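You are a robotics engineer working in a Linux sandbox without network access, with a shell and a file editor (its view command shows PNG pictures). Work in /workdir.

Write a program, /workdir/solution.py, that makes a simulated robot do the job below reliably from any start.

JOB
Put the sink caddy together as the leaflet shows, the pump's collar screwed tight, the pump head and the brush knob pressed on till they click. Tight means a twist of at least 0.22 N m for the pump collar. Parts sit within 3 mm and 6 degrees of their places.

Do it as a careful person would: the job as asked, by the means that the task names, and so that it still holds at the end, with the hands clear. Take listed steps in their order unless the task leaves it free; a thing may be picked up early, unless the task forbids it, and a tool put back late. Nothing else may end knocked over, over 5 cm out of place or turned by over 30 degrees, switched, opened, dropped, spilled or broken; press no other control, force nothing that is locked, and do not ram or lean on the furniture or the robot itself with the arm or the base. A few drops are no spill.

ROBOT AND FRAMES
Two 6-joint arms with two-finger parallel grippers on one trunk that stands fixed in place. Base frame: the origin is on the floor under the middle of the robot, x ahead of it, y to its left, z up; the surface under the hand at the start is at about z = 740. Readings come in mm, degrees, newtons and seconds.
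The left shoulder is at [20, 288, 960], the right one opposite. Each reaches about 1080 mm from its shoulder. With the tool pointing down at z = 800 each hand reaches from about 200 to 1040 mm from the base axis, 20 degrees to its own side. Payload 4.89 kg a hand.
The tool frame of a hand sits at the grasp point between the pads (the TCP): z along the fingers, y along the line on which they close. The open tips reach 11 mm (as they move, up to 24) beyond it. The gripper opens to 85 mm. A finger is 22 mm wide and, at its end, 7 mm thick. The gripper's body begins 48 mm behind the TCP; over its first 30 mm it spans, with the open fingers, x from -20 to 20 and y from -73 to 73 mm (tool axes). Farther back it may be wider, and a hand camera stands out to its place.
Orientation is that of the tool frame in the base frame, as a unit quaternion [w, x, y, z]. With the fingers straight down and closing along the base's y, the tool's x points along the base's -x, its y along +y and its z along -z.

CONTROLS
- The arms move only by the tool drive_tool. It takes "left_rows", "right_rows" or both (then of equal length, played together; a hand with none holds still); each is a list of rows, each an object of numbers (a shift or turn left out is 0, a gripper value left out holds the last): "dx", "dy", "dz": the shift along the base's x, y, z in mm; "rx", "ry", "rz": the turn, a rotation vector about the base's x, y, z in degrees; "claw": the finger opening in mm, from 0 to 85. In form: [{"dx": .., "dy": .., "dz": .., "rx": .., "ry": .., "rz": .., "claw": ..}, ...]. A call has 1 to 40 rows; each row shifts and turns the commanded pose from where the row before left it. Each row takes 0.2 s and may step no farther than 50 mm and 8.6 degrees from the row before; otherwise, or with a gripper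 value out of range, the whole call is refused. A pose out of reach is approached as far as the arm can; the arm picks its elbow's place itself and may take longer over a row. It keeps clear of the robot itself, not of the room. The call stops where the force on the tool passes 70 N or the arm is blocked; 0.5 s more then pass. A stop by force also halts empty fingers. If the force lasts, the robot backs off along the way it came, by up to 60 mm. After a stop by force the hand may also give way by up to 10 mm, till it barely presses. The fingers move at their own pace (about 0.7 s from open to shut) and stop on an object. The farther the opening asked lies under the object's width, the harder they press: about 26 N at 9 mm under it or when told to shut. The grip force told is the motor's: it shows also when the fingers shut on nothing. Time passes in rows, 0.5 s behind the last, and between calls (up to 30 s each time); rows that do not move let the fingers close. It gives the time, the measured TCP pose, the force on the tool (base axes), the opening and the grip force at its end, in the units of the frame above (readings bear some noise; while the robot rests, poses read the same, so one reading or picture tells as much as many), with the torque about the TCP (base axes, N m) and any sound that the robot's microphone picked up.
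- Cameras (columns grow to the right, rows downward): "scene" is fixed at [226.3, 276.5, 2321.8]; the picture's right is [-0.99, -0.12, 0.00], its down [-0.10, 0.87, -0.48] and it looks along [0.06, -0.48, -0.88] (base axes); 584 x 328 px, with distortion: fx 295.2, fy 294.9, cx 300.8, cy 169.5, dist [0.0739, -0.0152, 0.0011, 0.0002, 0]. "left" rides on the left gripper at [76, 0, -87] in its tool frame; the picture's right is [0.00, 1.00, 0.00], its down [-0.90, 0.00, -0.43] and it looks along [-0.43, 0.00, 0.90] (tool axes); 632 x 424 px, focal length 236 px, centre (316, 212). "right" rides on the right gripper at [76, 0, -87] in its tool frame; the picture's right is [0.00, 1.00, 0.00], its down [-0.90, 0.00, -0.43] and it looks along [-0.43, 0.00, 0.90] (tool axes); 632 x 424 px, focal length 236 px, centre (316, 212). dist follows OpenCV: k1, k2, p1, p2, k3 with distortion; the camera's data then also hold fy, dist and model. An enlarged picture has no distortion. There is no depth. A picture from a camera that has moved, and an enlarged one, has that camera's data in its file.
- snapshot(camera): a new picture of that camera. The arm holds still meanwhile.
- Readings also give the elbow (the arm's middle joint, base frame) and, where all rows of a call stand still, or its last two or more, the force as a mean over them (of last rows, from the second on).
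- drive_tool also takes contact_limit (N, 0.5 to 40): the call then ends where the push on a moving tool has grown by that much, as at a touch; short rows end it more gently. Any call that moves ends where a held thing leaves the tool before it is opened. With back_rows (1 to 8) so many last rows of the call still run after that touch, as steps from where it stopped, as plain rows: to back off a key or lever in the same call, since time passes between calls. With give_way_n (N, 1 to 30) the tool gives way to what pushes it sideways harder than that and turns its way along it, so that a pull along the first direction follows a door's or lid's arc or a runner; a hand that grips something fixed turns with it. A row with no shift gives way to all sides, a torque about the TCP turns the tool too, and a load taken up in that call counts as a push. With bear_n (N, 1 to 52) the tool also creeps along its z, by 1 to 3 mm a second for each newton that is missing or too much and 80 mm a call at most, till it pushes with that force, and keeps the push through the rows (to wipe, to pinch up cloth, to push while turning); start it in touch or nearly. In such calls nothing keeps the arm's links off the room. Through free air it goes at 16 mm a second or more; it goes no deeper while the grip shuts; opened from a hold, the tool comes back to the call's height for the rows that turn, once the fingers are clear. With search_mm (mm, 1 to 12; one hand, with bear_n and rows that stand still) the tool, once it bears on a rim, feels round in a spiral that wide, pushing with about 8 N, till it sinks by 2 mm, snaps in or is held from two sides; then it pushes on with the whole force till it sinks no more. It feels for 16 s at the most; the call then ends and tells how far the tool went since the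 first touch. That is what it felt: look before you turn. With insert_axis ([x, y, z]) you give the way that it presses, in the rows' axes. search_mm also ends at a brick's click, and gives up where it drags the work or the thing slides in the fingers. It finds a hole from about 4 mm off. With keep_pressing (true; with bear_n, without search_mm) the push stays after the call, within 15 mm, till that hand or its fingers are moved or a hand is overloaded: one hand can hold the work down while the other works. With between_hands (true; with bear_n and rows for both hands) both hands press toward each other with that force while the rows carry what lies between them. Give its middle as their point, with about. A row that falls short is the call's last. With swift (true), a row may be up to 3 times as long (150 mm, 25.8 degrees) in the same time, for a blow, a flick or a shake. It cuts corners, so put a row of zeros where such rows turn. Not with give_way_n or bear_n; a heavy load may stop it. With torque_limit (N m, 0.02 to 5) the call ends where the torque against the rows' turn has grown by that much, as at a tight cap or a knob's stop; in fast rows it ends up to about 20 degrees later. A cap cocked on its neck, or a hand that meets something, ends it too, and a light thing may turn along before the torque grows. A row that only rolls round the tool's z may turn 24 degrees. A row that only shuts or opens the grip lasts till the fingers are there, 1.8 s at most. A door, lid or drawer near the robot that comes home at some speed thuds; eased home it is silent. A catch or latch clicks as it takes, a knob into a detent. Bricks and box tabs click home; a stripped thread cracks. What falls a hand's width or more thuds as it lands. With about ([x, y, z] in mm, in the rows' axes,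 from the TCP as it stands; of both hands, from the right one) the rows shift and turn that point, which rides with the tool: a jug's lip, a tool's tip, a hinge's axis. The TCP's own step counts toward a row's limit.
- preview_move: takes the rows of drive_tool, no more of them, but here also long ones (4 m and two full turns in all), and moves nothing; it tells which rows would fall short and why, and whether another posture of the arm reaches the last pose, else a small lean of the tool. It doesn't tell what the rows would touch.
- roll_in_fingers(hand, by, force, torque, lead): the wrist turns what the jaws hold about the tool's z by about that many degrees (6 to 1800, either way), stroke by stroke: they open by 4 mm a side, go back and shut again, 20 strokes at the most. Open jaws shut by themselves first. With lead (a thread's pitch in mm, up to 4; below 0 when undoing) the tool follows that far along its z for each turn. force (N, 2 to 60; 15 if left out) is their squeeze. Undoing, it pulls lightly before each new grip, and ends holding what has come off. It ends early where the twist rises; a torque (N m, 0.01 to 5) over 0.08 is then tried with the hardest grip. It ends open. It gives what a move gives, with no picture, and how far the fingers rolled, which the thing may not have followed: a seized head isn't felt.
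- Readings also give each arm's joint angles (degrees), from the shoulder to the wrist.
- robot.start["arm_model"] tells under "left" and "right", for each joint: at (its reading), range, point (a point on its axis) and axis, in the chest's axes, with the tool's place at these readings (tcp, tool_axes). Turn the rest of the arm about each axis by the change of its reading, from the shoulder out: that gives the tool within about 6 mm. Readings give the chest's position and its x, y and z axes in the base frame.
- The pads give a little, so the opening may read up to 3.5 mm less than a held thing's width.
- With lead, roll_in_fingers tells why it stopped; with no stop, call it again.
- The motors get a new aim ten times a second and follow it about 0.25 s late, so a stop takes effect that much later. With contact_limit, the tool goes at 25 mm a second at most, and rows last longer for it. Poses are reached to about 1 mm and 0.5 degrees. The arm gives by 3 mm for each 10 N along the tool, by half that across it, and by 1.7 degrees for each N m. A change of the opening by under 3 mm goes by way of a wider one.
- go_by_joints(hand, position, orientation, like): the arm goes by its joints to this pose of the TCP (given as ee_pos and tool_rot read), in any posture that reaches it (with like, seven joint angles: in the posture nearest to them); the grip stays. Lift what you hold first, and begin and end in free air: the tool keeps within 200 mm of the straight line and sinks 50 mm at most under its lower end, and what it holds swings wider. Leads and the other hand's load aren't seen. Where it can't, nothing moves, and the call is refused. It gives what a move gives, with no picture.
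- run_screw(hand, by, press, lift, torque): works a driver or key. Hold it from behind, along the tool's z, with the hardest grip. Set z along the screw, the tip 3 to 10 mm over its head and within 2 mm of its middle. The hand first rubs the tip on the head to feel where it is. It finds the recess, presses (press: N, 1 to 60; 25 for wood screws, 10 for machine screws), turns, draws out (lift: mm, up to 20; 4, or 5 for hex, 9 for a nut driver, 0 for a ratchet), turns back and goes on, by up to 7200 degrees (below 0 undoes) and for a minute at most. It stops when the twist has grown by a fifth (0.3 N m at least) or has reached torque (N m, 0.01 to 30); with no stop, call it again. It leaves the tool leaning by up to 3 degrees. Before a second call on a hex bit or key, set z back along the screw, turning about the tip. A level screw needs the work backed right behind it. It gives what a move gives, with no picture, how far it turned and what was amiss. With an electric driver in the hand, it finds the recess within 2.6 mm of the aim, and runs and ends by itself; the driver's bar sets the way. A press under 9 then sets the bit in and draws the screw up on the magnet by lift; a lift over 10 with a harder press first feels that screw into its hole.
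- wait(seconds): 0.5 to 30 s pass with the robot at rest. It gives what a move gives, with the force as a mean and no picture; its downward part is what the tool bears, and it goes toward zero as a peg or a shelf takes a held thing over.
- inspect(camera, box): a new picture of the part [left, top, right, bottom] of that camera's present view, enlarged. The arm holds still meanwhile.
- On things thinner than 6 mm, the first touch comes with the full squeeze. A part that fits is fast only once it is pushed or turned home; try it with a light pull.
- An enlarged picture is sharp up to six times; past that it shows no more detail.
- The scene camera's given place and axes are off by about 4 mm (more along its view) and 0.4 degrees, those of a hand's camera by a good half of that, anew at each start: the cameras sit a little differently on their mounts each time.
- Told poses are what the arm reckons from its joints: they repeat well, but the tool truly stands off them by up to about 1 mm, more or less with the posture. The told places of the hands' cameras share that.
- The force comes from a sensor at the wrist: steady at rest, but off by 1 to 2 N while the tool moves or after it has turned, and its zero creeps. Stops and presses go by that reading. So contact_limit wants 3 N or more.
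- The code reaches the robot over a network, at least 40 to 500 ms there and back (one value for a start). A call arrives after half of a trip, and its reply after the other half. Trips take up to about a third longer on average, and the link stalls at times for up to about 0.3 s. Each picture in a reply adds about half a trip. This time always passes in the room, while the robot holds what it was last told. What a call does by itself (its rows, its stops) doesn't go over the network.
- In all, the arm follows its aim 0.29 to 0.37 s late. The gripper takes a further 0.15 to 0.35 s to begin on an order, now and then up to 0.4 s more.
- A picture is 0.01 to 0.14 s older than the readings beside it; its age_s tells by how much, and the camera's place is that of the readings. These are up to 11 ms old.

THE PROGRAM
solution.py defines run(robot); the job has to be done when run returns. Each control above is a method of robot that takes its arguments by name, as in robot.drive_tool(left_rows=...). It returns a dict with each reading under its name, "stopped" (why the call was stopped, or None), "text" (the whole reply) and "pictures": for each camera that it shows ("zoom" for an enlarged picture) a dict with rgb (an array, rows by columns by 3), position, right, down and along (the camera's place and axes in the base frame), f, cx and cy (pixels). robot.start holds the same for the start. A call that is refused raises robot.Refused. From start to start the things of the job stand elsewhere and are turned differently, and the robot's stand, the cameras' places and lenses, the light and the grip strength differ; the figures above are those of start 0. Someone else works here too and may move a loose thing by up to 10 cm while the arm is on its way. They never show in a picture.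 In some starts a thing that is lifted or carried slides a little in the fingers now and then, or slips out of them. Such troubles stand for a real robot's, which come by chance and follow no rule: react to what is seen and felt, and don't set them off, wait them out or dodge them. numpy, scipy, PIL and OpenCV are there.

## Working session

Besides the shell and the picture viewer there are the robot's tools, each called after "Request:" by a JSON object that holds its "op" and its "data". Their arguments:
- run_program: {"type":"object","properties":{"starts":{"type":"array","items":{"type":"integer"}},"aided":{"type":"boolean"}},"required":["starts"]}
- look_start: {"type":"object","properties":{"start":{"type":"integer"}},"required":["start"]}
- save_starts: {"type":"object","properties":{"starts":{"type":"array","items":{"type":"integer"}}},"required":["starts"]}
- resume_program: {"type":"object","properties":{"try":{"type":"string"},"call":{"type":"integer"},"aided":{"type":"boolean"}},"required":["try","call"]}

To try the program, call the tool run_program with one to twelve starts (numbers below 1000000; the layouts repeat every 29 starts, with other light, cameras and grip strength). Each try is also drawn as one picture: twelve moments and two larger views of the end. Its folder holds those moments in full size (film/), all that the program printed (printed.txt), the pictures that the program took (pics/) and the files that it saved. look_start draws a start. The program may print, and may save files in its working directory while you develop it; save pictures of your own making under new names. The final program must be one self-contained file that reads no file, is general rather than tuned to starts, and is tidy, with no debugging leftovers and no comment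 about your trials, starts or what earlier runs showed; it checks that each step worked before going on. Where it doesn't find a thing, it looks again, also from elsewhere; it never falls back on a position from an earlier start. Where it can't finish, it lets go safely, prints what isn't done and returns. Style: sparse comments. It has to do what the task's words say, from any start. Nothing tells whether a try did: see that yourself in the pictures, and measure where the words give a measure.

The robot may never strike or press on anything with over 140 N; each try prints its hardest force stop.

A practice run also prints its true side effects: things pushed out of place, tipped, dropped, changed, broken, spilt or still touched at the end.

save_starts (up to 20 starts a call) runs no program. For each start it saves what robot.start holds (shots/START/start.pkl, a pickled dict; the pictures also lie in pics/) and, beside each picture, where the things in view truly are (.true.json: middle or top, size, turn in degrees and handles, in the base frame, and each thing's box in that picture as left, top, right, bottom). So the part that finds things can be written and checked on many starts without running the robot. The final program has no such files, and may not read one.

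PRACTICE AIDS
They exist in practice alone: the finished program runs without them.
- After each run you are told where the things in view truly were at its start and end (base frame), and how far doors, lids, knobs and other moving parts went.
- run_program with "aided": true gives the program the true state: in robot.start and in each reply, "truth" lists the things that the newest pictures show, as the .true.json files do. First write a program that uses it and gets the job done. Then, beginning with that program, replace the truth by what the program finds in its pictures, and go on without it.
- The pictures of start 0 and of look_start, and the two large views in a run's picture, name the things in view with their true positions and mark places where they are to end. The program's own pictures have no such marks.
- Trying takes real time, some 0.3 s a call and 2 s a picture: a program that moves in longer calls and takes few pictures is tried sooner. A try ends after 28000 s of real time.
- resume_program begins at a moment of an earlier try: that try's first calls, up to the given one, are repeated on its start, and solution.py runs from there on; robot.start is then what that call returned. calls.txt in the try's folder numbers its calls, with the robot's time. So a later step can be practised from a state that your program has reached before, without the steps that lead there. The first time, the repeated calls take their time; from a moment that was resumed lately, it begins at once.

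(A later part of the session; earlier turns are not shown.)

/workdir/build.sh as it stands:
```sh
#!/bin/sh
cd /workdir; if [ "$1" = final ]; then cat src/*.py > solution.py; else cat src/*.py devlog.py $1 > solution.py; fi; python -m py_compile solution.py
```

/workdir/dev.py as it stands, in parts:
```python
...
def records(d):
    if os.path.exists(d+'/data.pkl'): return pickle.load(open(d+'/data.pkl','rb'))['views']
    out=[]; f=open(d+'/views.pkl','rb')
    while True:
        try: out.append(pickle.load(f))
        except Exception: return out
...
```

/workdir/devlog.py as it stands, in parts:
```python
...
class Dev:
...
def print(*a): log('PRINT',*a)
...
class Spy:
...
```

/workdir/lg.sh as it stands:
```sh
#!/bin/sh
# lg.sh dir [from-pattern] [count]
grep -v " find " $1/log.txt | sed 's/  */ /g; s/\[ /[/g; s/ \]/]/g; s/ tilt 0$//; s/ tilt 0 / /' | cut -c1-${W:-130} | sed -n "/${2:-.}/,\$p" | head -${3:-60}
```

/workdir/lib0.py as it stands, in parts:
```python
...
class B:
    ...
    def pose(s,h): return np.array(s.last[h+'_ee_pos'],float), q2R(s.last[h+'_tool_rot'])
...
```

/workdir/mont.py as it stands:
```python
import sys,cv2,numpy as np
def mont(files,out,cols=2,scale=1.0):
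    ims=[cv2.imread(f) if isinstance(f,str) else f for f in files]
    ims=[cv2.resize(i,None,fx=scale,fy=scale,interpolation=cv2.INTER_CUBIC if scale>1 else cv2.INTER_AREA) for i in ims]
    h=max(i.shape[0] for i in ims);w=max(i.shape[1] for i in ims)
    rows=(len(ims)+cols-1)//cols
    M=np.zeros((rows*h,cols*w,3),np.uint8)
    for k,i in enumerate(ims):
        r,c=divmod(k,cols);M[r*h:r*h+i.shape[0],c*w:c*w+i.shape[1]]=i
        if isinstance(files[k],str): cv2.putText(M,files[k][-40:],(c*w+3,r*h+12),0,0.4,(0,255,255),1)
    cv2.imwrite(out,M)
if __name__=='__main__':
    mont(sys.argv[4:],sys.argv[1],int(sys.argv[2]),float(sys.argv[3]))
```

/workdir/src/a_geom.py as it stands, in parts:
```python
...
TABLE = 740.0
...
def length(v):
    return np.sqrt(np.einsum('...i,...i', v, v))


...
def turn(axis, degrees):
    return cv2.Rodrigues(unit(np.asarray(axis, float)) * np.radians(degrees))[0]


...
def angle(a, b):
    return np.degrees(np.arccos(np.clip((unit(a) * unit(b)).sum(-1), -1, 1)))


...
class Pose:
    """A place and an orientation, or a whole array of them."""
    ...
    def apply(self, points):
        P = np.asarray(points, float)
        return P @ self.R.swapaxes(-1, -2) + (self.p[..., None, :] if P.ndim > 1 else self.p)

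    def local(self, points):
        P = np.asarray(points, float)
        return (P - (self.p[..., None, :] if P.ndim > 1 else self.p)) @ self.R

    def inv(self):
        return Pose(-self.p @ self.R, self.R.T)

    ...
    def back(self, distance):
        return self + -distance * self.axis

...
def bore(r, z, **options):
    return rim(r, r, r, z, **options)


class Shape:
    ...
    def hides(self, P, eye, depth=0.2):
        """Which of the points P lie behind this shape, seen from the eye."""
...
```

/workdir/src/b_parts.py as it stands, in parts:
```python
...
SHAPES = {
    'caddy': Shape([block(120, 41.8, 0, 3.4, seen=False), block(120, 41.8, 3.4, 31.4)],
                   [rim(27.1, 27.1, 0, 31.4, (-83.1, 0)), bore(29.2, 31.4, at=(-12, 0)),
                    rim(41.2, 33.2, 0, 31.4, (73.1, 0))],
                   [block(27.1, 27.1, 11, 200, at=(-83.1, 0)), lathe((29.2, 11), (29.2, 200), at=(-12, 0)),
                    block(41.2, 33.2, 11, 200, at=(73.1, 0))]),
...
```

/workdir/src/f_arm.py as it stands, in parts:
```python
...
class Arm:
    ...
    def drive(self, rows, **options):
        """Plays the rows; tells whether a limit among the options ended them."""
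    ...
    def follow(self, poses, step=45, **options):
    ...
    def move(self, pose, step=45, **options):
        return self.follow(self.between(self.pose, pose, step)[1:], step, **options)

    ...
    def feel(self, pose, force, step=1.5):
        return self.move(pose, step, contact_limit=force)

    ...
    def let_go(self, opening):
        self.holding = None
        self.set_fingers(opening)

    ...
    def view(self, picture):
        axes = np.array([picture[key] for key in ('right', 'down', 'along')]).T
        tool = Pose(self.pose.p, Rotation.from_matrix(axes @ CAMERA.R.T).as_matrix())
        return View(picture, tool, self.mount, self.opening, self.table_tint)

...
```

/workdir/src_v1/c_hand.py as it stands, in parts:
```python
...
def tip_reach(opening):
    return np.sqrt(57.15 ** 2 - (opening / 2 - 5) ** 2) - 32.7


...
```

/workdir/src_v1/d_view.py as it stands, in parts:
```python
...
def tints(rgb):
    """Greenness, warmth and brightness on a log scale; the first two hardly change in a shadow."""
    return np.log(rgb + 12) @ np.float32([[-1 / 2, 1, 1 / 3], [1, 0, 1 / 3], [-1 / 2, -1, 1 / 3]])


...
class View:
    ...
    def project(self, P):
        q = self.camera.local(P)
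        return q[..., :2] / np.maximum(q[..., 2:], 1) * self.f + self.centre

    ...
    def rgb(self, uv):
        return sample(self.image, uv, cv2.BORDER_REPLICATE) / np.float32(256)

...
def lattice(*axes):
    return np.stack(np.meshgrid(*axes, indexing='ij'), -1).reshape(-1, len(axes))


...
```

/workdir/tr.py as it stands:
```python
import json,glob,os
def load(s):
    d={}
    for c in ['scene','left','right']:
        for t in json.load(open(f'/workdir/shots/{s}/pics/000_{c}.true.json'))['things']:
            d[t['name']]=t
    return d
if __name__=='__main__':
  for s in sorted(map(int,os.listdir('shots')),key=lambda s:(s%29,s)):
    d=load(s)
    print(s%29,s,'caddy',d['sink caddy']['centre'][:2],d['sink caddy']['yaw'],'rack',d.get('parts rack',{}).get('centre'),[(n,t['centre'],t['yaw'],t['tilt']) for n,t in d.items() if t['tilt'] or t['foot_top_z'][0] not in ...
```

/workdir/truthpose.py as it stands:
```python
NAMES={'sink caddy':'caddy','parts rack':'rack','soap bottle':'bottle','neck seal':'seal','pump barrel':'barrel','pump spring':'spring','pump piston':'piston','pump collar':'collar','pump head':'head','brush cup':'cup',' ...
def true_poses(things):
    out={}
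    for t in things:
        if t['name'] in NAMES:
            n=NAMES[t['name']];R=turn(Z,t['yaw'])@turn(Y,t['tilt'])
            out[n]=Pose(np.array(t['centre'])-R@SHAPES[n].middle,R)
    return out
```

```bash
cd /workdir && ./lg.sh runs/028_start161* "== head" 24; echo; ./lg.sh runs/028_start156* "== collar" 40
```

```text
272/740 == head
278/768 track piston v77,78 q0.90 [837.1 -176.3 116.] t0 y15 err [0.1 -0.3 0.]
282/779 track head v79,80 q0.78 [816.2 148.3 -0.2] t0 y-154 err [0.2 0.5 -0.2] dyaw 0
282/779 pick head left tilt 30 w26 open48 cost 2.2
285/786 seen head v81 q0.81 [0.1 -0. -0.]
290/798 held head v82 q0.82 d [-0.1 0. -0.] r [0.1 0. -0.2] err [-0.2 0.7 -0.5] dyaw 0
293/809 held head v83 q0.87 d [0. -0. 0.] r [0.1 0. 0.2] err [-0.6 -0.5 -0.3] dyaw -0
293/809 seen piston v83 q0.75 [-5.1 2.4 57.3]
296/816 feel 4 True left [-0.7 -0.9 6.4] F [-0.1 0.6 0.4] foot 161.4
297/820 ! snap None
297/820 feel 12 False left [0.5 -0.2 5.8] F [-0.6 -0.5 7.9] foot 156.1
306/838 track head v84,85 q0.79 [836.5 -176.9 157.4] t2 y-69 err [-0.5 -0.6 0.] tilt 2 dyaw -0
306/838 check head OK [-0.6 -0.7 2.4]
306/838 == cup
312/870 track caddy v86,87 q0.89 [866.5 -254.1 -0.4] t0 y-69 err [-0.5 -0.1 -0.7]
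316/880 track cup v88,89 q0.59 [684.9 -117.1 -0.1] t0 y0 err [-0.1 -0.1 -0.1]
316/880 pick cup right tilt 15 w56 open78 cost 0.3
319/888 seen cup v90 q0.59 [0.3 0.5 -0.]
325/902 held cup v91 q0.57 d [-0.1 -0. -0.1] r [0.1 0.2 -0.] err [0.1 0.1 -0.5]
327/911 held cup v92 q0.66 d [0.1 0. -0.1] r [-0. 0.1 0.] err [-0.6 -0.6 0.5]
327/911 seen caddy v92 q0.69 [0.4 0.2 0.1]
330/919 feel 4 False left [-0.7 0.4 -0.4] F [0.1 -0.1 -0.3] foot 16.2
338/935 track cup v93,94 q0.75 [862.2 -242.7 10.4] t0 y75 err [0.2 -0.7 -0.6]
338/935 check cup OK [-0.3 0.6 -0.3]

427/941 == collar
431/951 track barrel v133,134 q0.77 [829.7 1.1 27.6] t0 y-15 err [-0.3 0.1 0.6]
435/960 track collar v135,136 q0.72 [630.3 186.3 0.4] t0 y0 err [-0.7 -0.7 0.9]
435/960 pick collar left tilt 15 w36 open58 cost 0.3
438/968 seen collar v137 q0.53 [-0.1 0. -0.]
444/982 held collar v138 q0.61 d [-0.6 -0. -0.] r [-0. 0.1 0.] err [-0.6 0.2 1.2]
446/989 held collar v139 q0.77 d [-0.1 -0. 0.1] r [0. 0. -0.] err [0.2 0.1 0.5]
446/989 seen barrel v139 q0.83 [0.1 0. 0.]
449/1003 feel 4 True left [-0.3 0.6 1.5] F [0.1 -0.1 0.7] foot 114.5
485/1158 turn 35 True F [0.1 0.9 -0.1] M 0.02 z 877.0
507/1197 tighten False 4 4 5 6 8 7 8 9 8 7 10 9 9 10 9 10 9 11 10 10 5 5
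511/1207 turn 11 True F [0.3 0.7 0.2] M 0.00 z 877.8
533/1245 tighten True 2 2 2 1 10 11 10 11 15 16 17 20 18 18 22 24 32 29 32 33 1 1
537/1253 PRINT collar: cannot get a view of the collar
538/1255 PRINT collar: no clear way for the left hand
539/1256 PRINT collar: no clear way for the left hand
540/1258 PRINT collar: no clear way for the left hand
541/1260 PRINT collar: no clear way for the left hand
542/1261 PRINT collar: no clear way for the left hand
543/1263 PRINT collar: no clear way for the left hand
544/1264 PRINT collar: no clear way for the left hand
545/1266 PRINT collar: no clear way for the left hand
546/1267 PRINT no clear way for the left hand
546/1267 PRINT not done: collar, head, cup, brush, knob, grid, fin
546/1267 END real 1686 cpu 72 MB 262 views 140
```

```bash
cd /workdir && ls runs/028_start161 && sed -n 290,306p runs/028_start161/calls.txt | cut -c1-200; cat > t25.py <<'E'
from dev import *
import glob,sys
for d in sorted(glob.glob('runs/02[5-8]_*')):
    try: R=list(records(d.split('/')[1]))
    except Exception as e: print(d,e); continue
    t=R[-1]['truth']
    if 'head' in t and t['head']['centre'][2]>880: print(d,[(n,t[n]['centre'][2],t[n]['tilt']) for n in ('bottle','collar','piston','head','brush','knob') if n in t])
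E
OMP_NUM_THREADS=1 python t25.py; grep -h -A7 "pick head" runs/028*/log.txt | grep -E "pick|feel|snap" | sed 's/  */ /g' | cut -c1-120
```

```text
calls.txt
film
film.png
fits.pkl
log.txt
pics
printed.txt
solution.py
views.pkl
290 798.3 s inspect
291 807.8 s drive_tool
292 809.0 s drive_tool
293 809.4 s inspect
294 811.3 s drive_tool
295 813.0 s drive_tool
296 815.7 s drive_tool
297 820.0 s drive_tool
298 821.7 s drive_tool
299 824.7 s drive_tool
300 827.8 s drive_tool
301 829.4 s drive_tool
302 831.3 s drive_tool
303 834.2 s drive_tool
304 834.6 s inspect
305 837.6 s drive_tool
306 838.0 s inspect
runs/025_start93 [Errno 2] No such file or directory: '025_start93/views.pkl'
runs/025_start96 [Errno 2] No such file or directory: '025_start96/views.pkl'
runs/026_start100 [Errno 2] No such file or directory: '026_start100/views.pkl'
runs/026_start103 [Errno 2] No such file or directory: '026_start103/views.pkl'
runs/026_start108 [Errno 2] No such file or directory: '026_start108/views.pkl'
runs/026_start109 [Errno 2] No such file or directory: '026_start109/views.pkl'
runs/026_start110 [Errno 2] No such file or directory: '026_start110/views.pkl'
runs/026_start112 [Errno 2] No such file or directory: '026_start112/views.pkl'
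runs/026_start87 [Errno 2] No such file or directory: '026_start87/views.pkl'
runs/026_start89 [Errno 2] No such file or directory: '026_start89/views.pkl'
runs/026_start98 [Errno 2] No such file or directory: '026_start98/views.pkl'
runs/026_start99 [Errno 2] No such file or directory: '026_start99/views.pkl'
runs/027_start116 [Errno 2] No such file or directory: '027_start116/views.pkl'
runs/027_start117 [Errno 2] No such file or directory: '027_start117/views.pkl'
runs/027_start118 [Errno 2] No such file or directory: '027_start118/views.pkl'
runs/027_start121 [Errno 2] No such file or directory: '027_start121/views.pkl'
runs/027_start122 [Errno 2] No such file or directory: '027_start122/views.pkl'
runs/027_start130 [Errno 2] No such file or directory: '027_start130/views.pkl'
runs/028_start151 [Errno 2] No such file or directory: '028_start151/views.pkl'
runs/028_start154 [Errno 2] No such file or directory: '028_start154/views.pkl'
runs/028_start156 [Errno 2] No such file or directory: '028_start156/views.pkl'
runs/028_start157 [Errno 2] No such file or directory: '028_start157/views.pkl'
runs/028_start158 [Errno 2] No such file or directory: '028_start158/views.pkl'
runs/028_start160 [Errno 2] No such file or directory: '028_start160/views.pkl'
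runs/028_start161 [Errno 2] No such file or directory: '028_start161/views.pkl'
runs/028_start162 [Errno 2] No such file or directory: '028_start162/views.pkl'
runs/028_start166 [Errno 2] No such file or directory: '028_start166/views.pkl'
runs/028_start168 [Errno 2] No such file or directory: '028_start168/views.pkl'
478/1149 pick head left tilt 15 w26 open48 cost 0.9
490/1176 feel 4 True left [-0.4 0.3 6.8] F [ 0. -1. -0.7] foot 161.6
491/1180 feel 12 True left [ 1.2 -0.3 8.2] F [ 0. 0.3 -1.5] foot 158.2
493/1185 ! snap None
349/881 pick head right tilt 0 w26 open48 cost 0.6
363/912 feel 4 True left [0.1 0.1 6.5] F [0.5 0.9 1.7] foot 161.5
364/916 ! snap None
301/714 pick head left tilt 30 w26 open48 cost 2.2
314/748 feel 4 True left [ 0.5 -0.3 6.8] F [ 0.1 -0.1 -0.2] foot 161.8
315/752 ! snap stopped in row 17 (left hand): the force on the tool changed by as much as was asked; the 
315/752 feel 12 True left [-0.1 -0.2 4.2] F [0.4 0.2 1.6] foot 154.4
321/794 pick head right tilt 15 w26 open48 cost 0.6
335/826 feel 4 True left [-0.5 -0.1 7. ] F [-0.3 -0.1 0.3] foot 162.2
336/831 ! snap None
336/831 feel 12 False left [ 0.2 -0.4 5.3] F [0.7 0.4 8. ] foot 155.7
501/1212 pick head right tilt 26 w26 open48 cost 1.0
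508/1228 feel 6 False left [0.1 0. 0. ] F [ 0. 0.8 -0.5] foot 157.8
282/779 pick head left tilt 30 w26 open48 cost 2.2
296/816 feel 4 True left [-0.7 -0.9 6.4] F [-0.1 0.6 0.4] foot 161.4
297/820 ! snap None
297/820 feel 12 False left [ 0.5 -0.2 5.8] F [-0.6 -0.5 7.9] foot 156.1
456/1222 pick head right tilt 3 w26 open48 cost 0.2
464/1240 feel 6 False left [-0.5 0.1 0.2] F [ 0.2 -0.5 0.4] foot 157.2
484/1275 pick head right tilt 0 w26 open48 cost 0.2
492/1293 feel 6 False left [-0.8 -0.4 0.2] F [ 1.1 0.2 -0.1] foot 157.1
508/1323 pick head right tilt 0 w26 open48 cost 0.2
515/1339 feel 6 False left [ 0.2 -0. 0. ] F [ 0.4 0. -0.3] foot 157.1
531/1368 pick head right tilt 3 w26 open48 cost 0.2
539/1387 feel 6 False left [-0.2 0.2 0.2] F [ 0.2 -0.7 0.4] foot 157.1
555/1416 pick head right tilt 0 w26 open48 cost 0.2
562/1434 feel 6 False left [ 0.4 -0.4 0.3] F [0. 0. 0.2] foot 157.5
578/1463 pick head right tilt 0 w26 open48 cost 0.2
585/1481 feel 6 False left [0.4 0.1 0. ] F [-0.1 0.5 0.4] foot 157.2
601/1510 pick head right tilt 0 w26 open48 cost 0.2
608/1527 feel 6 False left [-0.2 0. 0. ] F [-0.5 1. 0.5] foot 157.1
624/1556 pick head right tilt 5 w26 open48 cost 0.3
632/1577 feel 6 False left [ 0.4 -0.4 0.3] F [0.1 0.7 0. ] foot 157.3
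540/1067 pick head right tilt 30 w26 open48 cost 2.0
593/1168 pick head left tilt 15 w26 open48 cost 0.7
606/1197 feel 4 True left [0.2 0.1 6.6] F [ 0.4 -0.8 -0.1] foot 162.0
607/1201 ! snap None
607/1201 feel 12 False left [-0.1 0.2 4.8] F [-0.3 0.8 8.2] foot 155.4
310/839 pick head right tilt 0 w26 open48 cost 0.3
322/866 feel 4 True left [0.1 0.4 6.5] F [ 0.1 -0.3 -0.3] foot 162.5
323/871 ! snap None
323/871 feel 12 False left [0.6 0.3 4.5] F [ 0.1 -0.2 9.1] foot 155.7
304/784 pick head left tilt 30 w26 open48 cost 1.2
318/816 feel 4 True left [-0.1 -0.5 6.8] F [0.1 0.3 0.5] foot 161.4
319/820 ! snap None
319/820 feel 12 False left [0.7 0.3 5.2] F [-0.5 -0.6 7.6] foot 155.1
478/1162 pick head right tilt 3 w26 open48 cost 0.2
486/1182 feel 6 False left [-0.1 0.3 0.1] F [-0.3 -0.1 0.5] foot 156.2
502/1206 pick head right tilt 0 w26 open48 cost 0.2
509/1220 feel 6 False left [0. 0.6 0.1] F [ 0.3 -0.5 0.9] foot 156.8
525/1245 pick head right tilt 3 w26 open48 cost 0.3
533/1261 feel 6 False left [ 0.4 -0.6 0.3] F [0.1 0.7 0.2] foot 156.9
549/1284 pick head right tilt 0 w26 open48 cost 0.2
557/1300 feel 6 False left [-0.4 0.1 0.3] F [ 0. -0.6 -0.5] foot 157.0
573/1323 pick head right tilt 3 w26 open48 cost 0.2
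580/1338 feel 6 False left [ 0.4 -0. 0.3] F [0. 0. 0.] foot 157.3
596/1362 pick head right tilt 0 w26 open48 cost 0.2
603/1377 feel 6 False left [-0.2 0.2 0. ] F [ 0.4 -0.2 0. ] foot 156.2
619/1403 pick head right tilt 0 w26 open48 cost 0.2
626/1417 feel 6 False left [ 0.1 0.1 -0.1] F [ 0.3 -0.3 0.1] foot 156.6
642/1441 pick head right tilt 6 w26 open48 cost 0.2
649/1456 feel 6 False left [0.4 0.1 0.3] F [-0.1 0.3 0.3] foot 157.3
```

```bash
cd /workdir && sed -i "s/records(d.split('\/')\[1\])/records(d)/" t25.py && OMP_NUM_THREADS=1 python t25.py 2>&1 | cut -c1-220
cat > x1.py <<'E'
def run(robot):
    robot=Spy(robot)
    arm=Arm(robot,'left')
    def show(tag):
        r=robot.snapshot(camera='left')
        builtins.print(tag,'z %.1f'%arm.pose.p[2],'F',arm.force,'open',arm.opening,[(n,Dev.truth[n]['centre'],Dev.truth[n]['tilt']) for n in ('head','piston','collar') if n in Dev.fresh])
    show('start')
    p0=arm.pose
    for d in (3,6,9):
        arm.follow([arm.pose+-3*Z],0.8); show('press %d'%d)
    arm.move(p0+0.5*Z); show('back')
    arm.let_go(34); show('open')
    arm.move(arm.pose.back(50)); show('away')
    # press the top with shut fingers
    arm.drive([{'claw':0.0}])
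    c=np.array(Dev.truth['collar']['centre'],float)
    tool=Pose((c[0],c[1],TABLE+177+12),turn(Y,0)@arm.pose.R).back(tip_reach(0))
    arm.move(tool+20*Z); arm.move(tool); show('over')
    builtins.print(arm.feel(tool+-25*Z,15,1)); show('pressed')
    arm.follow([arm.pose+-4*Z],0.8); show('more')
    arm.move(tool); show('up')
E
./build.sh x1.py
```

```text
runs/026_start110 [Errno 2] No such file or directory: 'runs/026_start110/views.pkl'
runs/026_start112 [Errno 2] No such file or directory: 'runs/026_start112/views.pkl'
runs/026_start87 [Errno 2] No such file or directory: 'runs/026_start87/views.pkl'
runs/027_start121 [('bottle', 805.0, 0), ('collar', 859.0, 0), ('piston', 881.0, 0), ('head', 906.0, 2), ('brush', 784.0, 0), ('knob', 824.0, 0)]
runs/028_start151 [('bottle', 805.0, 0), ('collar', 859.0, 0), ('piston', 881.0, 1), ('head', 906.0, 1), ('brush', 784.0, 0), ('knob', 824.0, 0)]
runs/028_start154 [('bottle', 805.0, 0), ('collar', 859.0, 0), ('piston', 881.0, 0), ('head', 906.0, 1), ('brush', 784.0, 0), ('knob', 824.0, 0)]
runs/028_start157 [('bottle', 805.0, 0), ('collar', 859.0, 0), ('piston', 881.0, 1), ('head', 906.0, 1), ('brush', 784.0, 0), ('knob', 824.0, 0)]
runs/028_start160 [('bottle', 805.0, 0), ('collar', 859.0, 0), ('piston', 881.0, 1), ('head', 907.0, 2), ('brush', 784.0, 0), ('knob', 824.0, 0)]
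runs/028_start161 [('bottle', 805.0, 0), ('collar', 859.0, 0), ('piston', 881.0, 1), ('head', 908.0, 2), ('brush', 784.0, 0), ('knob', 824.0, 0)]
runs/028_start162 [('bottle', 805.0, 0), ('collar', 859.0, 0), ('piston', 881.0, 2), ('head', 906.0, 2), ('brush', 784.0, 0), ('knob', 824.0, 0)]
runs/028_start166 [('bottle', 805.0, 0), ('collar', 859.0, 0), ('piston', 881.0, 0), ('head', 907.0, 1), ('brush', 784.0, 0), ('knob', 824.0, 0)]
runs/028_start168 [('bottle', 805.0, 0), ('collar', 859.0, 0), ('piston', 881.0, 3), ('head', 907.0, 3), ('brush', 784.0, 0), ('knob', 824.0, 0)]
```

Request:
{"op": "resume_program", "data": {"try": "028_start161", "call": 297, "aided": true}}

```text
start 161: the program ran to its end; ended at 854 s after 23 calls; force stops 0; side effects: none; picture: runs/029_start161/film.png
truly, at the start (base frame, mm): sink caddy middle [867.0, -254.0, 756.0], turned -69.0 degrees; drain grid middle [731.0, -256.0, 756.0], turned 85.0 degrees; sponge fin middle [808.0, -38.0, 799.0], turned -84.0 degrees; brush cup middle [685.0, -117.0, 758.0], turned 24.0 degrees; brush head middle [846.0, -438.0, 769.0], turned -22.0 degrees; soap bottle middle [673.0, 120.0, 794.0], turned -113.0 degrees; neck seal middle [947.0, -13.0, 744.0], turned 121.0 degrees; pump barrel middle [875.0, -32.0, 814.0], turned -84.0 degrees; pump spring middle [628.0, 17.0, 757.0], turned 145.0 degrees; pump collar middle [735.0, -19.0, 754.0], turned -165.0 degrees; pump head middle [810.0, 160.0, 751.0], turned -154.0 degrees; cracked seal middle [700.0, 270.0, 745.0], turned -90.0 degrees; new seal middle [700.0, 360.0, 745.0], turned -90.0 degrees; parts rack middle [843.0, -10.0, 770.0], turned -84.0 degrees; scrap tray middle [860.0, 300.0, 752.0], turned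 -90.0 degrees
truly, at the end (base frame, mm): sink caddy middle [867.0, -254.0, 756.0], turned -69.0 degrees; drain grid middle [731.0, -256.0, 756.0], turned 85.0 degrees; sponge fin middle [808.0, -38.0, 799.0], turned -84.0 degrees; brush cup middle [685.0, -117.0, 758.0], turned 24.0 degrees; brush head middle [846.0, -438.0, 769.0], turned -22.0 degrees; soap bottle middle [838.0, -177.0, 805.0], turned -160.0 degrees; brush knob middle [916.0, -507.0, 763.0], turned 51.0 degrees; pump collar middle [838.0, -177.0, 859.0], turned 168.0 degrees; pump head middle [822.0, -183.0, 904.0], turned -69.0 degrees; parts rack middle [843.0, -10.0, 770.0], turned -84.0 degrees; leaflet middle [1104.0, -181.0, 873.0], turned -87.0 degrees
start z 925.8 F [-0.6 -0.5  7.9] open 26.0 [('head', [825.0, -182.0, 907.0], 1), ('collar', [837.0, -177.0, 859.0], 0)]
press 3 z 924.1 F [ 1.  -0.2 10.3] open 26.0 [('head', [824.0, -182.0, 906.0], 1), ('collar', [837.0, -177.0, 859.0], 0)]
press 6 z 923.7 F [ 0.5  0.1 14.6] open 26.0 [('head', [825.0, -182.0, 905.0], 1), ('collar', [837.0, -177.0, 859.0], 0)]
press 9 z 923.5 F [-0.1 -0.1 17.9] open 26.0 [('head', [825.0, -182.0, 905.0], 2), ('collar', [837.0, -177.0, 859.0], 0)]
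back z 923.6 F [ 0.2 -0.5 14.5] open 26.0 [('head', [824.0, -182.0, 905.0], 1), ('collar', [837.0, -177.0, 859.0], 0)]
open z 924.7 F [-0.1 -1.1 -0.5] open 33.6 [('head', [824.0, -182.0, 906.0], 0), ('collar', [837.0, -177.0, 859.0], 0)]
away z 956.8 F [ 0.1 -0.3 -1.3] open 34.0 [('head', [824.0, -182.0, 906.0], 0), ('collar', [837.0, -177.0, 859.0], 0)]
over z 949.8 F [ 0.2 -0.5  0.1] open 0.0 [('head', [824.0, -182.0, 906.0], 0), ('collar', [837.0, -177.0, 859.0], 0)]
True
pressed z 941.9 F [-0.2  0.1  2.3] open 0.0 [('head', [825.0, -182.0, 904.0], 9), ('collar', [838.0, -177.0, 859.0], 0)]
more z 941.4 F [-1.7 -0.4  7.8] open 0.0 [('head', [825.0, -182.0, 904.0], 9), ('collar', [838.0, -177.0, 859.0], 0)]
up z 944.4 F [-0.3 -0.1 -1.1] open 0.0 [('head', [822.0, -183.0, 904.0], 11), ('collar', [838.0, -177.0, 859.0], 0)]
```

```bash
cd /workdir && python -c "
import pickle
s=pickle.load(open('shots/0/start.pkl','rb'))
m=s['arm_model']['left']
print(m.keys() if isinstance(m,dict) else type(m))
for k,v in m.items(): print(k, v if k!='joints' else [(j['at'],j['range']) for j in v])
print(s['left_joint angles'])
"; grep -E "tighten|turn " runs/028*/log.txt | sed 's/.*start//; s/\/log.txt//; s/  */ /g' | cut -c1-120
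```

```text
dict_keys(['at', 'range', 'point', 'axis', 'slides', 'tcp', 'tool_axes'])
at [16.83, 8.86, 0.0, 94.23, 103.16, 89.97, 16.83]
range [[-170.0, 170.0], [-95.0, 112.0], [0.0, 0.0], [2.0, 164.0], [-66.0, 273.0], [-170.0, 170.0], [-175.0, 175.0]]
point [[60.0, 420.0, 0.0], [20.1, 287.9, 0.0], [20.1, 287.9, 0.0], [120.7, 394.3, 419.9], [486.1, 283.8, 331.1], [449.4, 162.2, 331.1], [545.2, 133.2, 231.3]]
axis [[0.0, 0.0, -1.0], [0.2895, 0.9572, 0.0], [0.0, 0.0, 0.0], [0.2895, 0.9572, 0.0], [-0.2895, -0.9572, 0.0], [0.9572, -0.2895, 0.0012], [-0.001, 0.0009, 1.0]]
slides [False, False, False, False, False, False, False]
tcp [545.3, 133.1, 89.2]
tool_axes [[-1.0, 0.0, -0.001], [0.0, 1.0, -0.0009], [0.001, -0.0009, -1.0]]
[16.8, 8.9, 0.0, 94.2, 103.2, 90.0, 16.8]
151:418/1052 turn 35 True F [-1.1 -0.3 -0.7] M -0.03 z 876.7
151:440/1083 tighten False -1 -2 -2 -3 -2 2 0 2 0 2 2 2 0 3 4 7 3 5 3 1 2 1
151:444/1096 turn 35 True F [-1.3 -0.4 -0.4] M 0.03 z 876.8
151:462/1122 tighten True 2 2 2 3 5 12 15 16 17 18 20 23 23 27 28 37 8 7
154:313/809 turn 35 True F [-0.2 -0.1 -0.2] M 0.00 z 872.8
154:330/835 tighten True 1 -1 -1 0 4 11 11 13 16 16 18 19 19 28 31 1 0
156:485/1158 turn 35 True F [ 0.1 0.9 -0.1] M 0.02 z 877.0
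156:507/1197 tighten False 4 4 5 6 8 7 8 9 8 7 10 9 9 10 9 10 9 11 10 10 5 5
156:511/1207 turn 11 True F [0.3 0.7 0.2] M 0.00 z 877.8
156:533/1245 tighten True 2 2 2 1 10 11 10 11 15 16 17 20 18 18 22 24 32 29 32 33 1 1
157:251/635 turn 35 True F [ 0.9 -0.6 -0.3] M 0.00 z 873.3
157:273/666 tighten False 0 0 0 -1 0 3 12 14 13 16 17 18 20 24 23 23 24 23 22 24 -1 -1
157:277/672 turn 35 True F [0.2 1. 0.8] M 0.00 z 874.6
157:285/684 tighten True 0 0 0 1 23 34 0 -1
160:288/738 turn 35 True F [ 0.6 -0.3 -0.8] M 0.04 z 878.1
160:305/764 tighten True 2 0 0 -2 0 11 16 14 16 16 19 26 22 26 33 1 1
161:246/694 turn 35 True F [ 0.1 0.3 -0.1] M -0.02 z 873.2
161:264/725 tighten True -1 -1 -1 -1 6 11 11 13 14 19 20 21 23 28 30 31 -1 0
162:204/460 turn 16 True F [-8. -2.2 -5.9] M 0.43 z 883.0
162:226/492 tighten False 43 43 43 41 44 43 46 42 44 44 44 51 50 49 51 47 47 46 46 47 44 44
162:237/516 turn 16 True F [-6.5 -2.6 -5.1] M 0.35 z 881.8
162:259/549 tighten False 33 34 36 34 34 34 36 39 38 41 40 40 42 43 41 42 44 43 41 41 40 40
162:271/575 turn 16 True F [-7. -2.9 -4.6] M 0.38 z 881.3
162:293/608 tighten False 39 40 42 41 41 39 44 42 44 41 44 47 47 47 47 47 46 45 47 48 46 44
162:304/632 turn 16 True F [-6.5 -1.2 -3.5] M 0.28 z 880.5
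162:326/664 tighten False 31 31 32 34 33 32 35 39 39 37 40 45 42 40 41 41 41 45 43 40 36 37
162:337/688 turn 16 True F [-6.7 -2.3 -4.4] M 0.33 z 879.1
162:359/721 tighten False 37 37 37 38 39 41 42 40 41 43 45 44 43 42 46 44 45 45 45 47 40 40
162:369/744 turn 16 True F [-6.6 -1.3 -4.2] M 0.33 z 878.2
162:391/777 tighten False 36 36 36 36 39 42 44 39 44 43 46 43 42 44 46 45 48 43 44 46 41 41
162:403/806 turn 35 True F [-3. -1.2 -3. ] M 0.15 z 877.4
162:425/839 tighten False 15 15 15 14 18 20 18 13 14 17 16 18 17 17 16 16 20 21 20 23 18 18
162:429/850 turn 35 True F [-1.7 -1.6 -0.9] M 0.10 z 877.4
162:451/882 tighten False 9 8 7 7 9 10 8 11 11 10 12 14 16 15 14 14 14 15 17 14 9 11
162:456/901 turn 35 True F [-3.9 -1.2 -2. ] M 0.18 z 877.0
162:478/934 tighten False 17 18 19 19 19 20 20 19 21 24 21 23 21 24 22 23 21 21 23 23 21 22
162:484/959 turn 35 True F [-0.4 -1.1 -0.5] M 0.06 z 876.1
162:506/992 tighten False 5 5 6 6 12 13 14 17 20 20 20 21 25 24 28 28 26 29 31 35 10 11
162:511/1000 turn 35 True F [ 0.2 -0.1 -0.4] M -0.01 z 876.2
162:521/1015 tighten True 1 0 1 0 3 23 29 35 1 0
166:272/758 turn 35 True F [0. 0.6 1.1] M -0.02 z 873.7
166:291/789 tighten True -1 -1 0 0 -1 8 10 12 15 13 17 17 17 25 24 28 31 -1 -1
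168:268/709 turn 35 True F [ 0.1 0.1 -0.2] M -0.03 z 873.1
168:286/734 tighten True -3 -4 -4 -5 3 8 9 11 11 11 14 15 19 25 22 29 0 0
```

```bash
cd /workdir && cat dev.py | head -70; cat > t26.py <<'E'
from dev import *
import glob
tiles=[]
for d in sorted(glob.glob('runs/028_*')):
    R=list(records(d))
    for i,r in enumerate(R):
        if r['tag']=='barrel' and R[i-1]['tag']=='held spring':
            im=cv2.imdecode(r['png'],1); cam=Pose(*r['camera']); b=Pose(*r['poses']['barrel'])
            top=b.apply((0,0,104)); q=cam.local(top); uv=q[:2]/q[2]*r['f']+[r['cx'],r['cy']]; s=16*r['f']/q[2]
            M=np.float32([[150/s,0,150-uv[0]*150/s],[0,150/s,150-uv[1]*150/s]])
            t=cv2.warpAffine(im,M,(300,300),flags=cv2.INTER_CUBIC)
            cv2.putText(t,'%s a%.0f d%.0f px%.1f'%(d[-3:],angle(cam.p-top,Z),length(cam.p-top),r['f']/q[2]),(3,14),0,0.5,(255,0,0),1); tiles.append(t)
while len(tiles)%5: tiles.append(0*tiles[0])
cv2.imwrite('o.png',np.vstack([np.hstack(tiles[i:i+5]) for i in range(0,len(tiles),5)])[...,::-1])
E
OMP_NUM_THREADS=1 python t26.py
```

```text
import glob,pickle,json,sys,os,time
for f in sorted(glob.glob('/workdir/src/*.py')): exec(compile(open(f).read(),f,'exec'))
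exec(open('/workdir/truthpose.py').read())
from mont import mont
from tr import load
np.set_printoptions(precision=2,suppress=True,linewidth=200)
MOUNTS=pickle.load(open('/workdir/mounts.pkl','rb'))
def tp(t,n):
    R=turn(Z,t['yaw'])@turn(Y,t['tilt']); return Pose(np.array(t['centre'])-R@SHAPES[n].middle,R)
def records(d):
    if os.path.exists(d+'/data.pkl'): return pickle.load(open(d+'/data.pkl','rb'))['views']
    out=[]; f=open(d+'/views.pkl','rb')
    while True:
        try: out.append(pickle.load(f))
        except Exception: return out
def fits_of(d):
    out=[]; f=open(d+'/fits.pkl','rb')
    while True:
        try: out.append(pickle.load(f))
        except Exception: return out
def load_views(d,pick=lambda r:True):
    out=[]; tint={'left':[],'right':[]}; R=records(d)
    last={r['side']:Pose(*r['tool']).inv()@Pose(*r['camera']) for r in R}
    for i,r in enumerate(R):
        r['id']=i; side=r['side']
        if not pick(r) and (r['tag']!='survey' or len(tint[side])>4): continue
        tool=Pose(*r['tool']); m=Pose(*MOUNTS[d,side][1:]) if (d,side) in MOUNTS else last[side]
        v=View(dict(rgb=cv2.imdecode(r['png'],1),f=r['f'],cx=r['cx'],cy=r['cy']),tool,m,r['opening'],np.median(tint[side],0) if tint[side] else None)
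        if r['tag']=='survey' and v.table_tint is not None: tint[side].append(v.table_tint)
        if not pick(r): continue
        v.png=r['png']; v.id=i; v.tag=r['tag']; v.side=side; v.truth=r['truth']; v.fresh=r['fresh']; v.call=r['call']; v.held={n:Pose(*p) for n,p in r['held'].items()}; out.append(v)
    return out
def overlay(v,poses,flip=True,scale=1,others={},text=''):
    im=cv2.resize(cv2.imdecode(v.png,1)[...,::-1],None,fx=scale,fy=scale,interpolation=cv2.INTER_CUBIC)
    for n,p in poses.items():
        S=Sight(v,n,p,others,400)
        for u in (S.edges.uv+.5)*scale-.5: cv2.circle(im,(int(round(u[0]*16)),int(round(u[1]*16))),14,(255,0,255),-1,cv2.LINE_AA,4) if abs(u).max()<3000 else 0
    im=im[::-1,::-1].copy() if flip else im
    cv2.putText(im,'%s %s %s'%(getattr(v,'id',''),getattr(v,'tag',''),text),(4,22),0,.8,(0,255,255),2)
    return im
DATA=[d for d in sorted(glob.glob('runs/02[56]*')) if os.path.exists(d+'/data.pkl')]
def load_cases(n,kinds=('track','held','seen'),per=4):
    out=[]; count={}
    for c in pickle.load(open('/workdir/cases/%s.pkl'%n,'rb')):
        k=c['d'],c['kind']; count[k]=count.get(k,0)+1
        if c['kind'] not in kinds or count[k]>per: continue
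        c['views']=[]
        for i,r in zip(c['ids'],c['recs']):
            tool=Pose(*r['tool']); v=View(dict(rgb=cv2.imdecode(r['png'],1),f=r['f'],cx=r['cx'],cy=r['cy']),tool,tool.inv()@Pose(*r['camera']),r['opening'],c['tint'])
            v.png,v.id,v.tag=r['png'],i,c['d']; c['views'].append(v)
            if c['kind']=='seen': v.held={k:Pose(*p) for k,p in r['held'].items()}
        c['others']={k:Pose(*p) for k,p in r['poses'].items()}; c['guess']=Pose(*r['held'][n]) if c['kind']=='held' else c['others'][n]
        c['real']=length(c['guess'].apply(SHAPES[n].middle)-c['truth']['centre'])<30; c['p']=Pose(*c['p']); c['name']=n
        out.append(c)
    return out
def replay(c):
    n,g,V,o=c['name'],c['guess'],c['views'],c['others']
    return track(n,g,V,o) if c['kind']=='track' else track_held(n,g,V[0],o) if c['kind']=='held' else refine(n,g,level_frame(n,g),V,o,(3,3,.2,0,0,0))
def surveys(d):
    R=records(d); out=[]
    for i,r in enumerate(R):
        if r['tag']=='survey' and i>1:
            if not out or out[-1][-1]!=i-1 or R[i]['call']-R[i-1]['call']>6: out.append([])
            out[-1].append(i)
    return R,out
```

View /workdir/o.png

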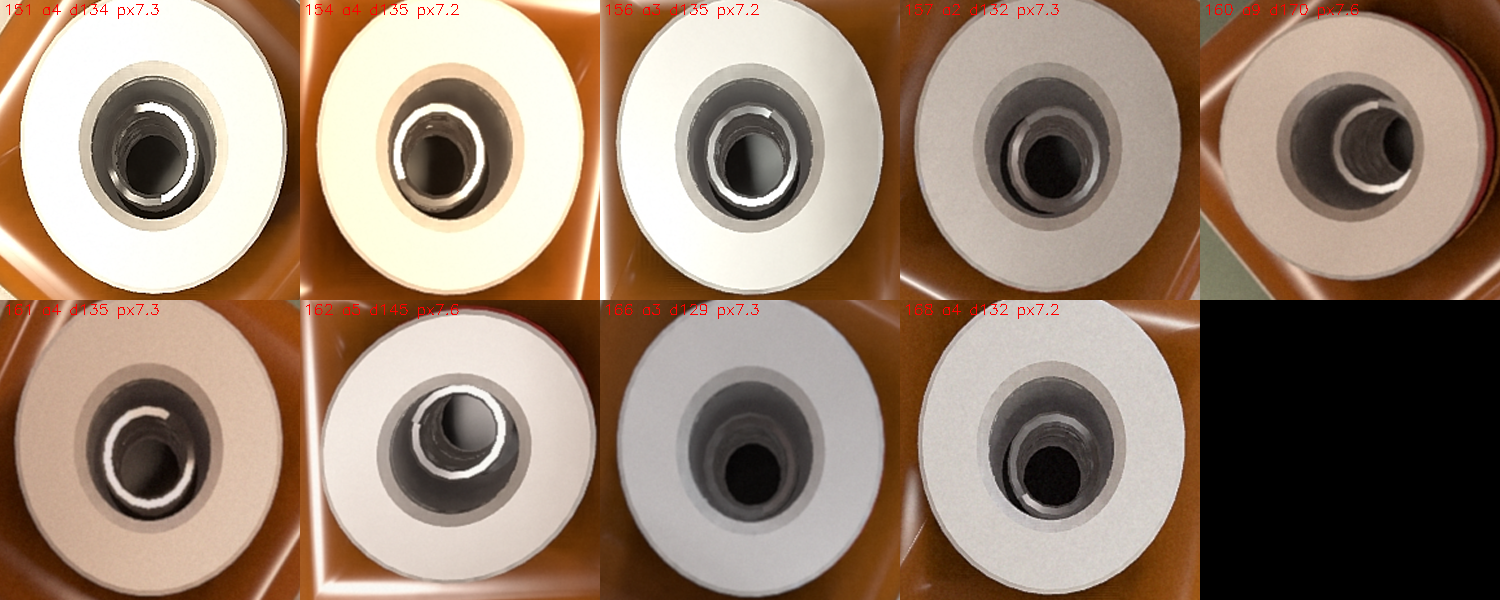

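```bash
cd /workdir && cat >> src/e_fit.py <<'E'


def coil_shows(barrel, view):
    """By how much a ring at the height of the spring's top is brighter than the barrel's bore on either side."""
    rings = np.array([bore(r, 88)[:, 0] for r in (5, 4, 6)]) + lattice(*[np.arange(-2, 2.1, 0.25)] * 2, 0)[:, None, None]
    rings = rings[:, :, ~SHAPES['barrel'].hides(bore(5.5, 88)[:, 0], barrel.local(view.camera.p))]
    coil, inner, outer = tints(view.rgb(view.project(barrel.apply(rings))))[..., 2].sum(2).T / max(rings.shape[2], 1)
    return (coil - np.maximum(inner, outer)).max()
E
cat > t27.py <<'E'
from dev import *
for d in sorted(glob.glob('runs/%s_*'%sys.argv[1])):
    R=list(records(d))
    for i,r in enumerate(R):
        if r['tag']=='barrel' and 'barrel' in r['poses']:
            b=Pose(*r['poses']['barrel']); a=angle(r['camera'][0]-b.apply((0,0,104)),b.axis)
            if a>14: continue
            tool=Pose(*r['tool']); v=View(dict(rgb=cv2.imdecode(r['png'],1),f=r['f'],cx=r['cx'],cy=r['cy']),tool,tool.inv()@Pose(*r['camera']),r['opening'])
            print(d[-3:],i,R[i-1]['tag'],'a%.0f'%a,'%.3f'%coil_shows(b,v))
E
OMP_NUM_THREADS=1 python t27.py 028
```

```text
151 78 held spring a4 0.801
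154 61 held spring a4 1.099
156 123 held spring a3 0.984
157 55 held spring a2 0.753
160 56 held spring a9 0.757
161 58 held spring a4 1.191
162 53 held spring a5 0.853
166 60 held spring a3 0.182
168 62 held spring a4 0.532
```

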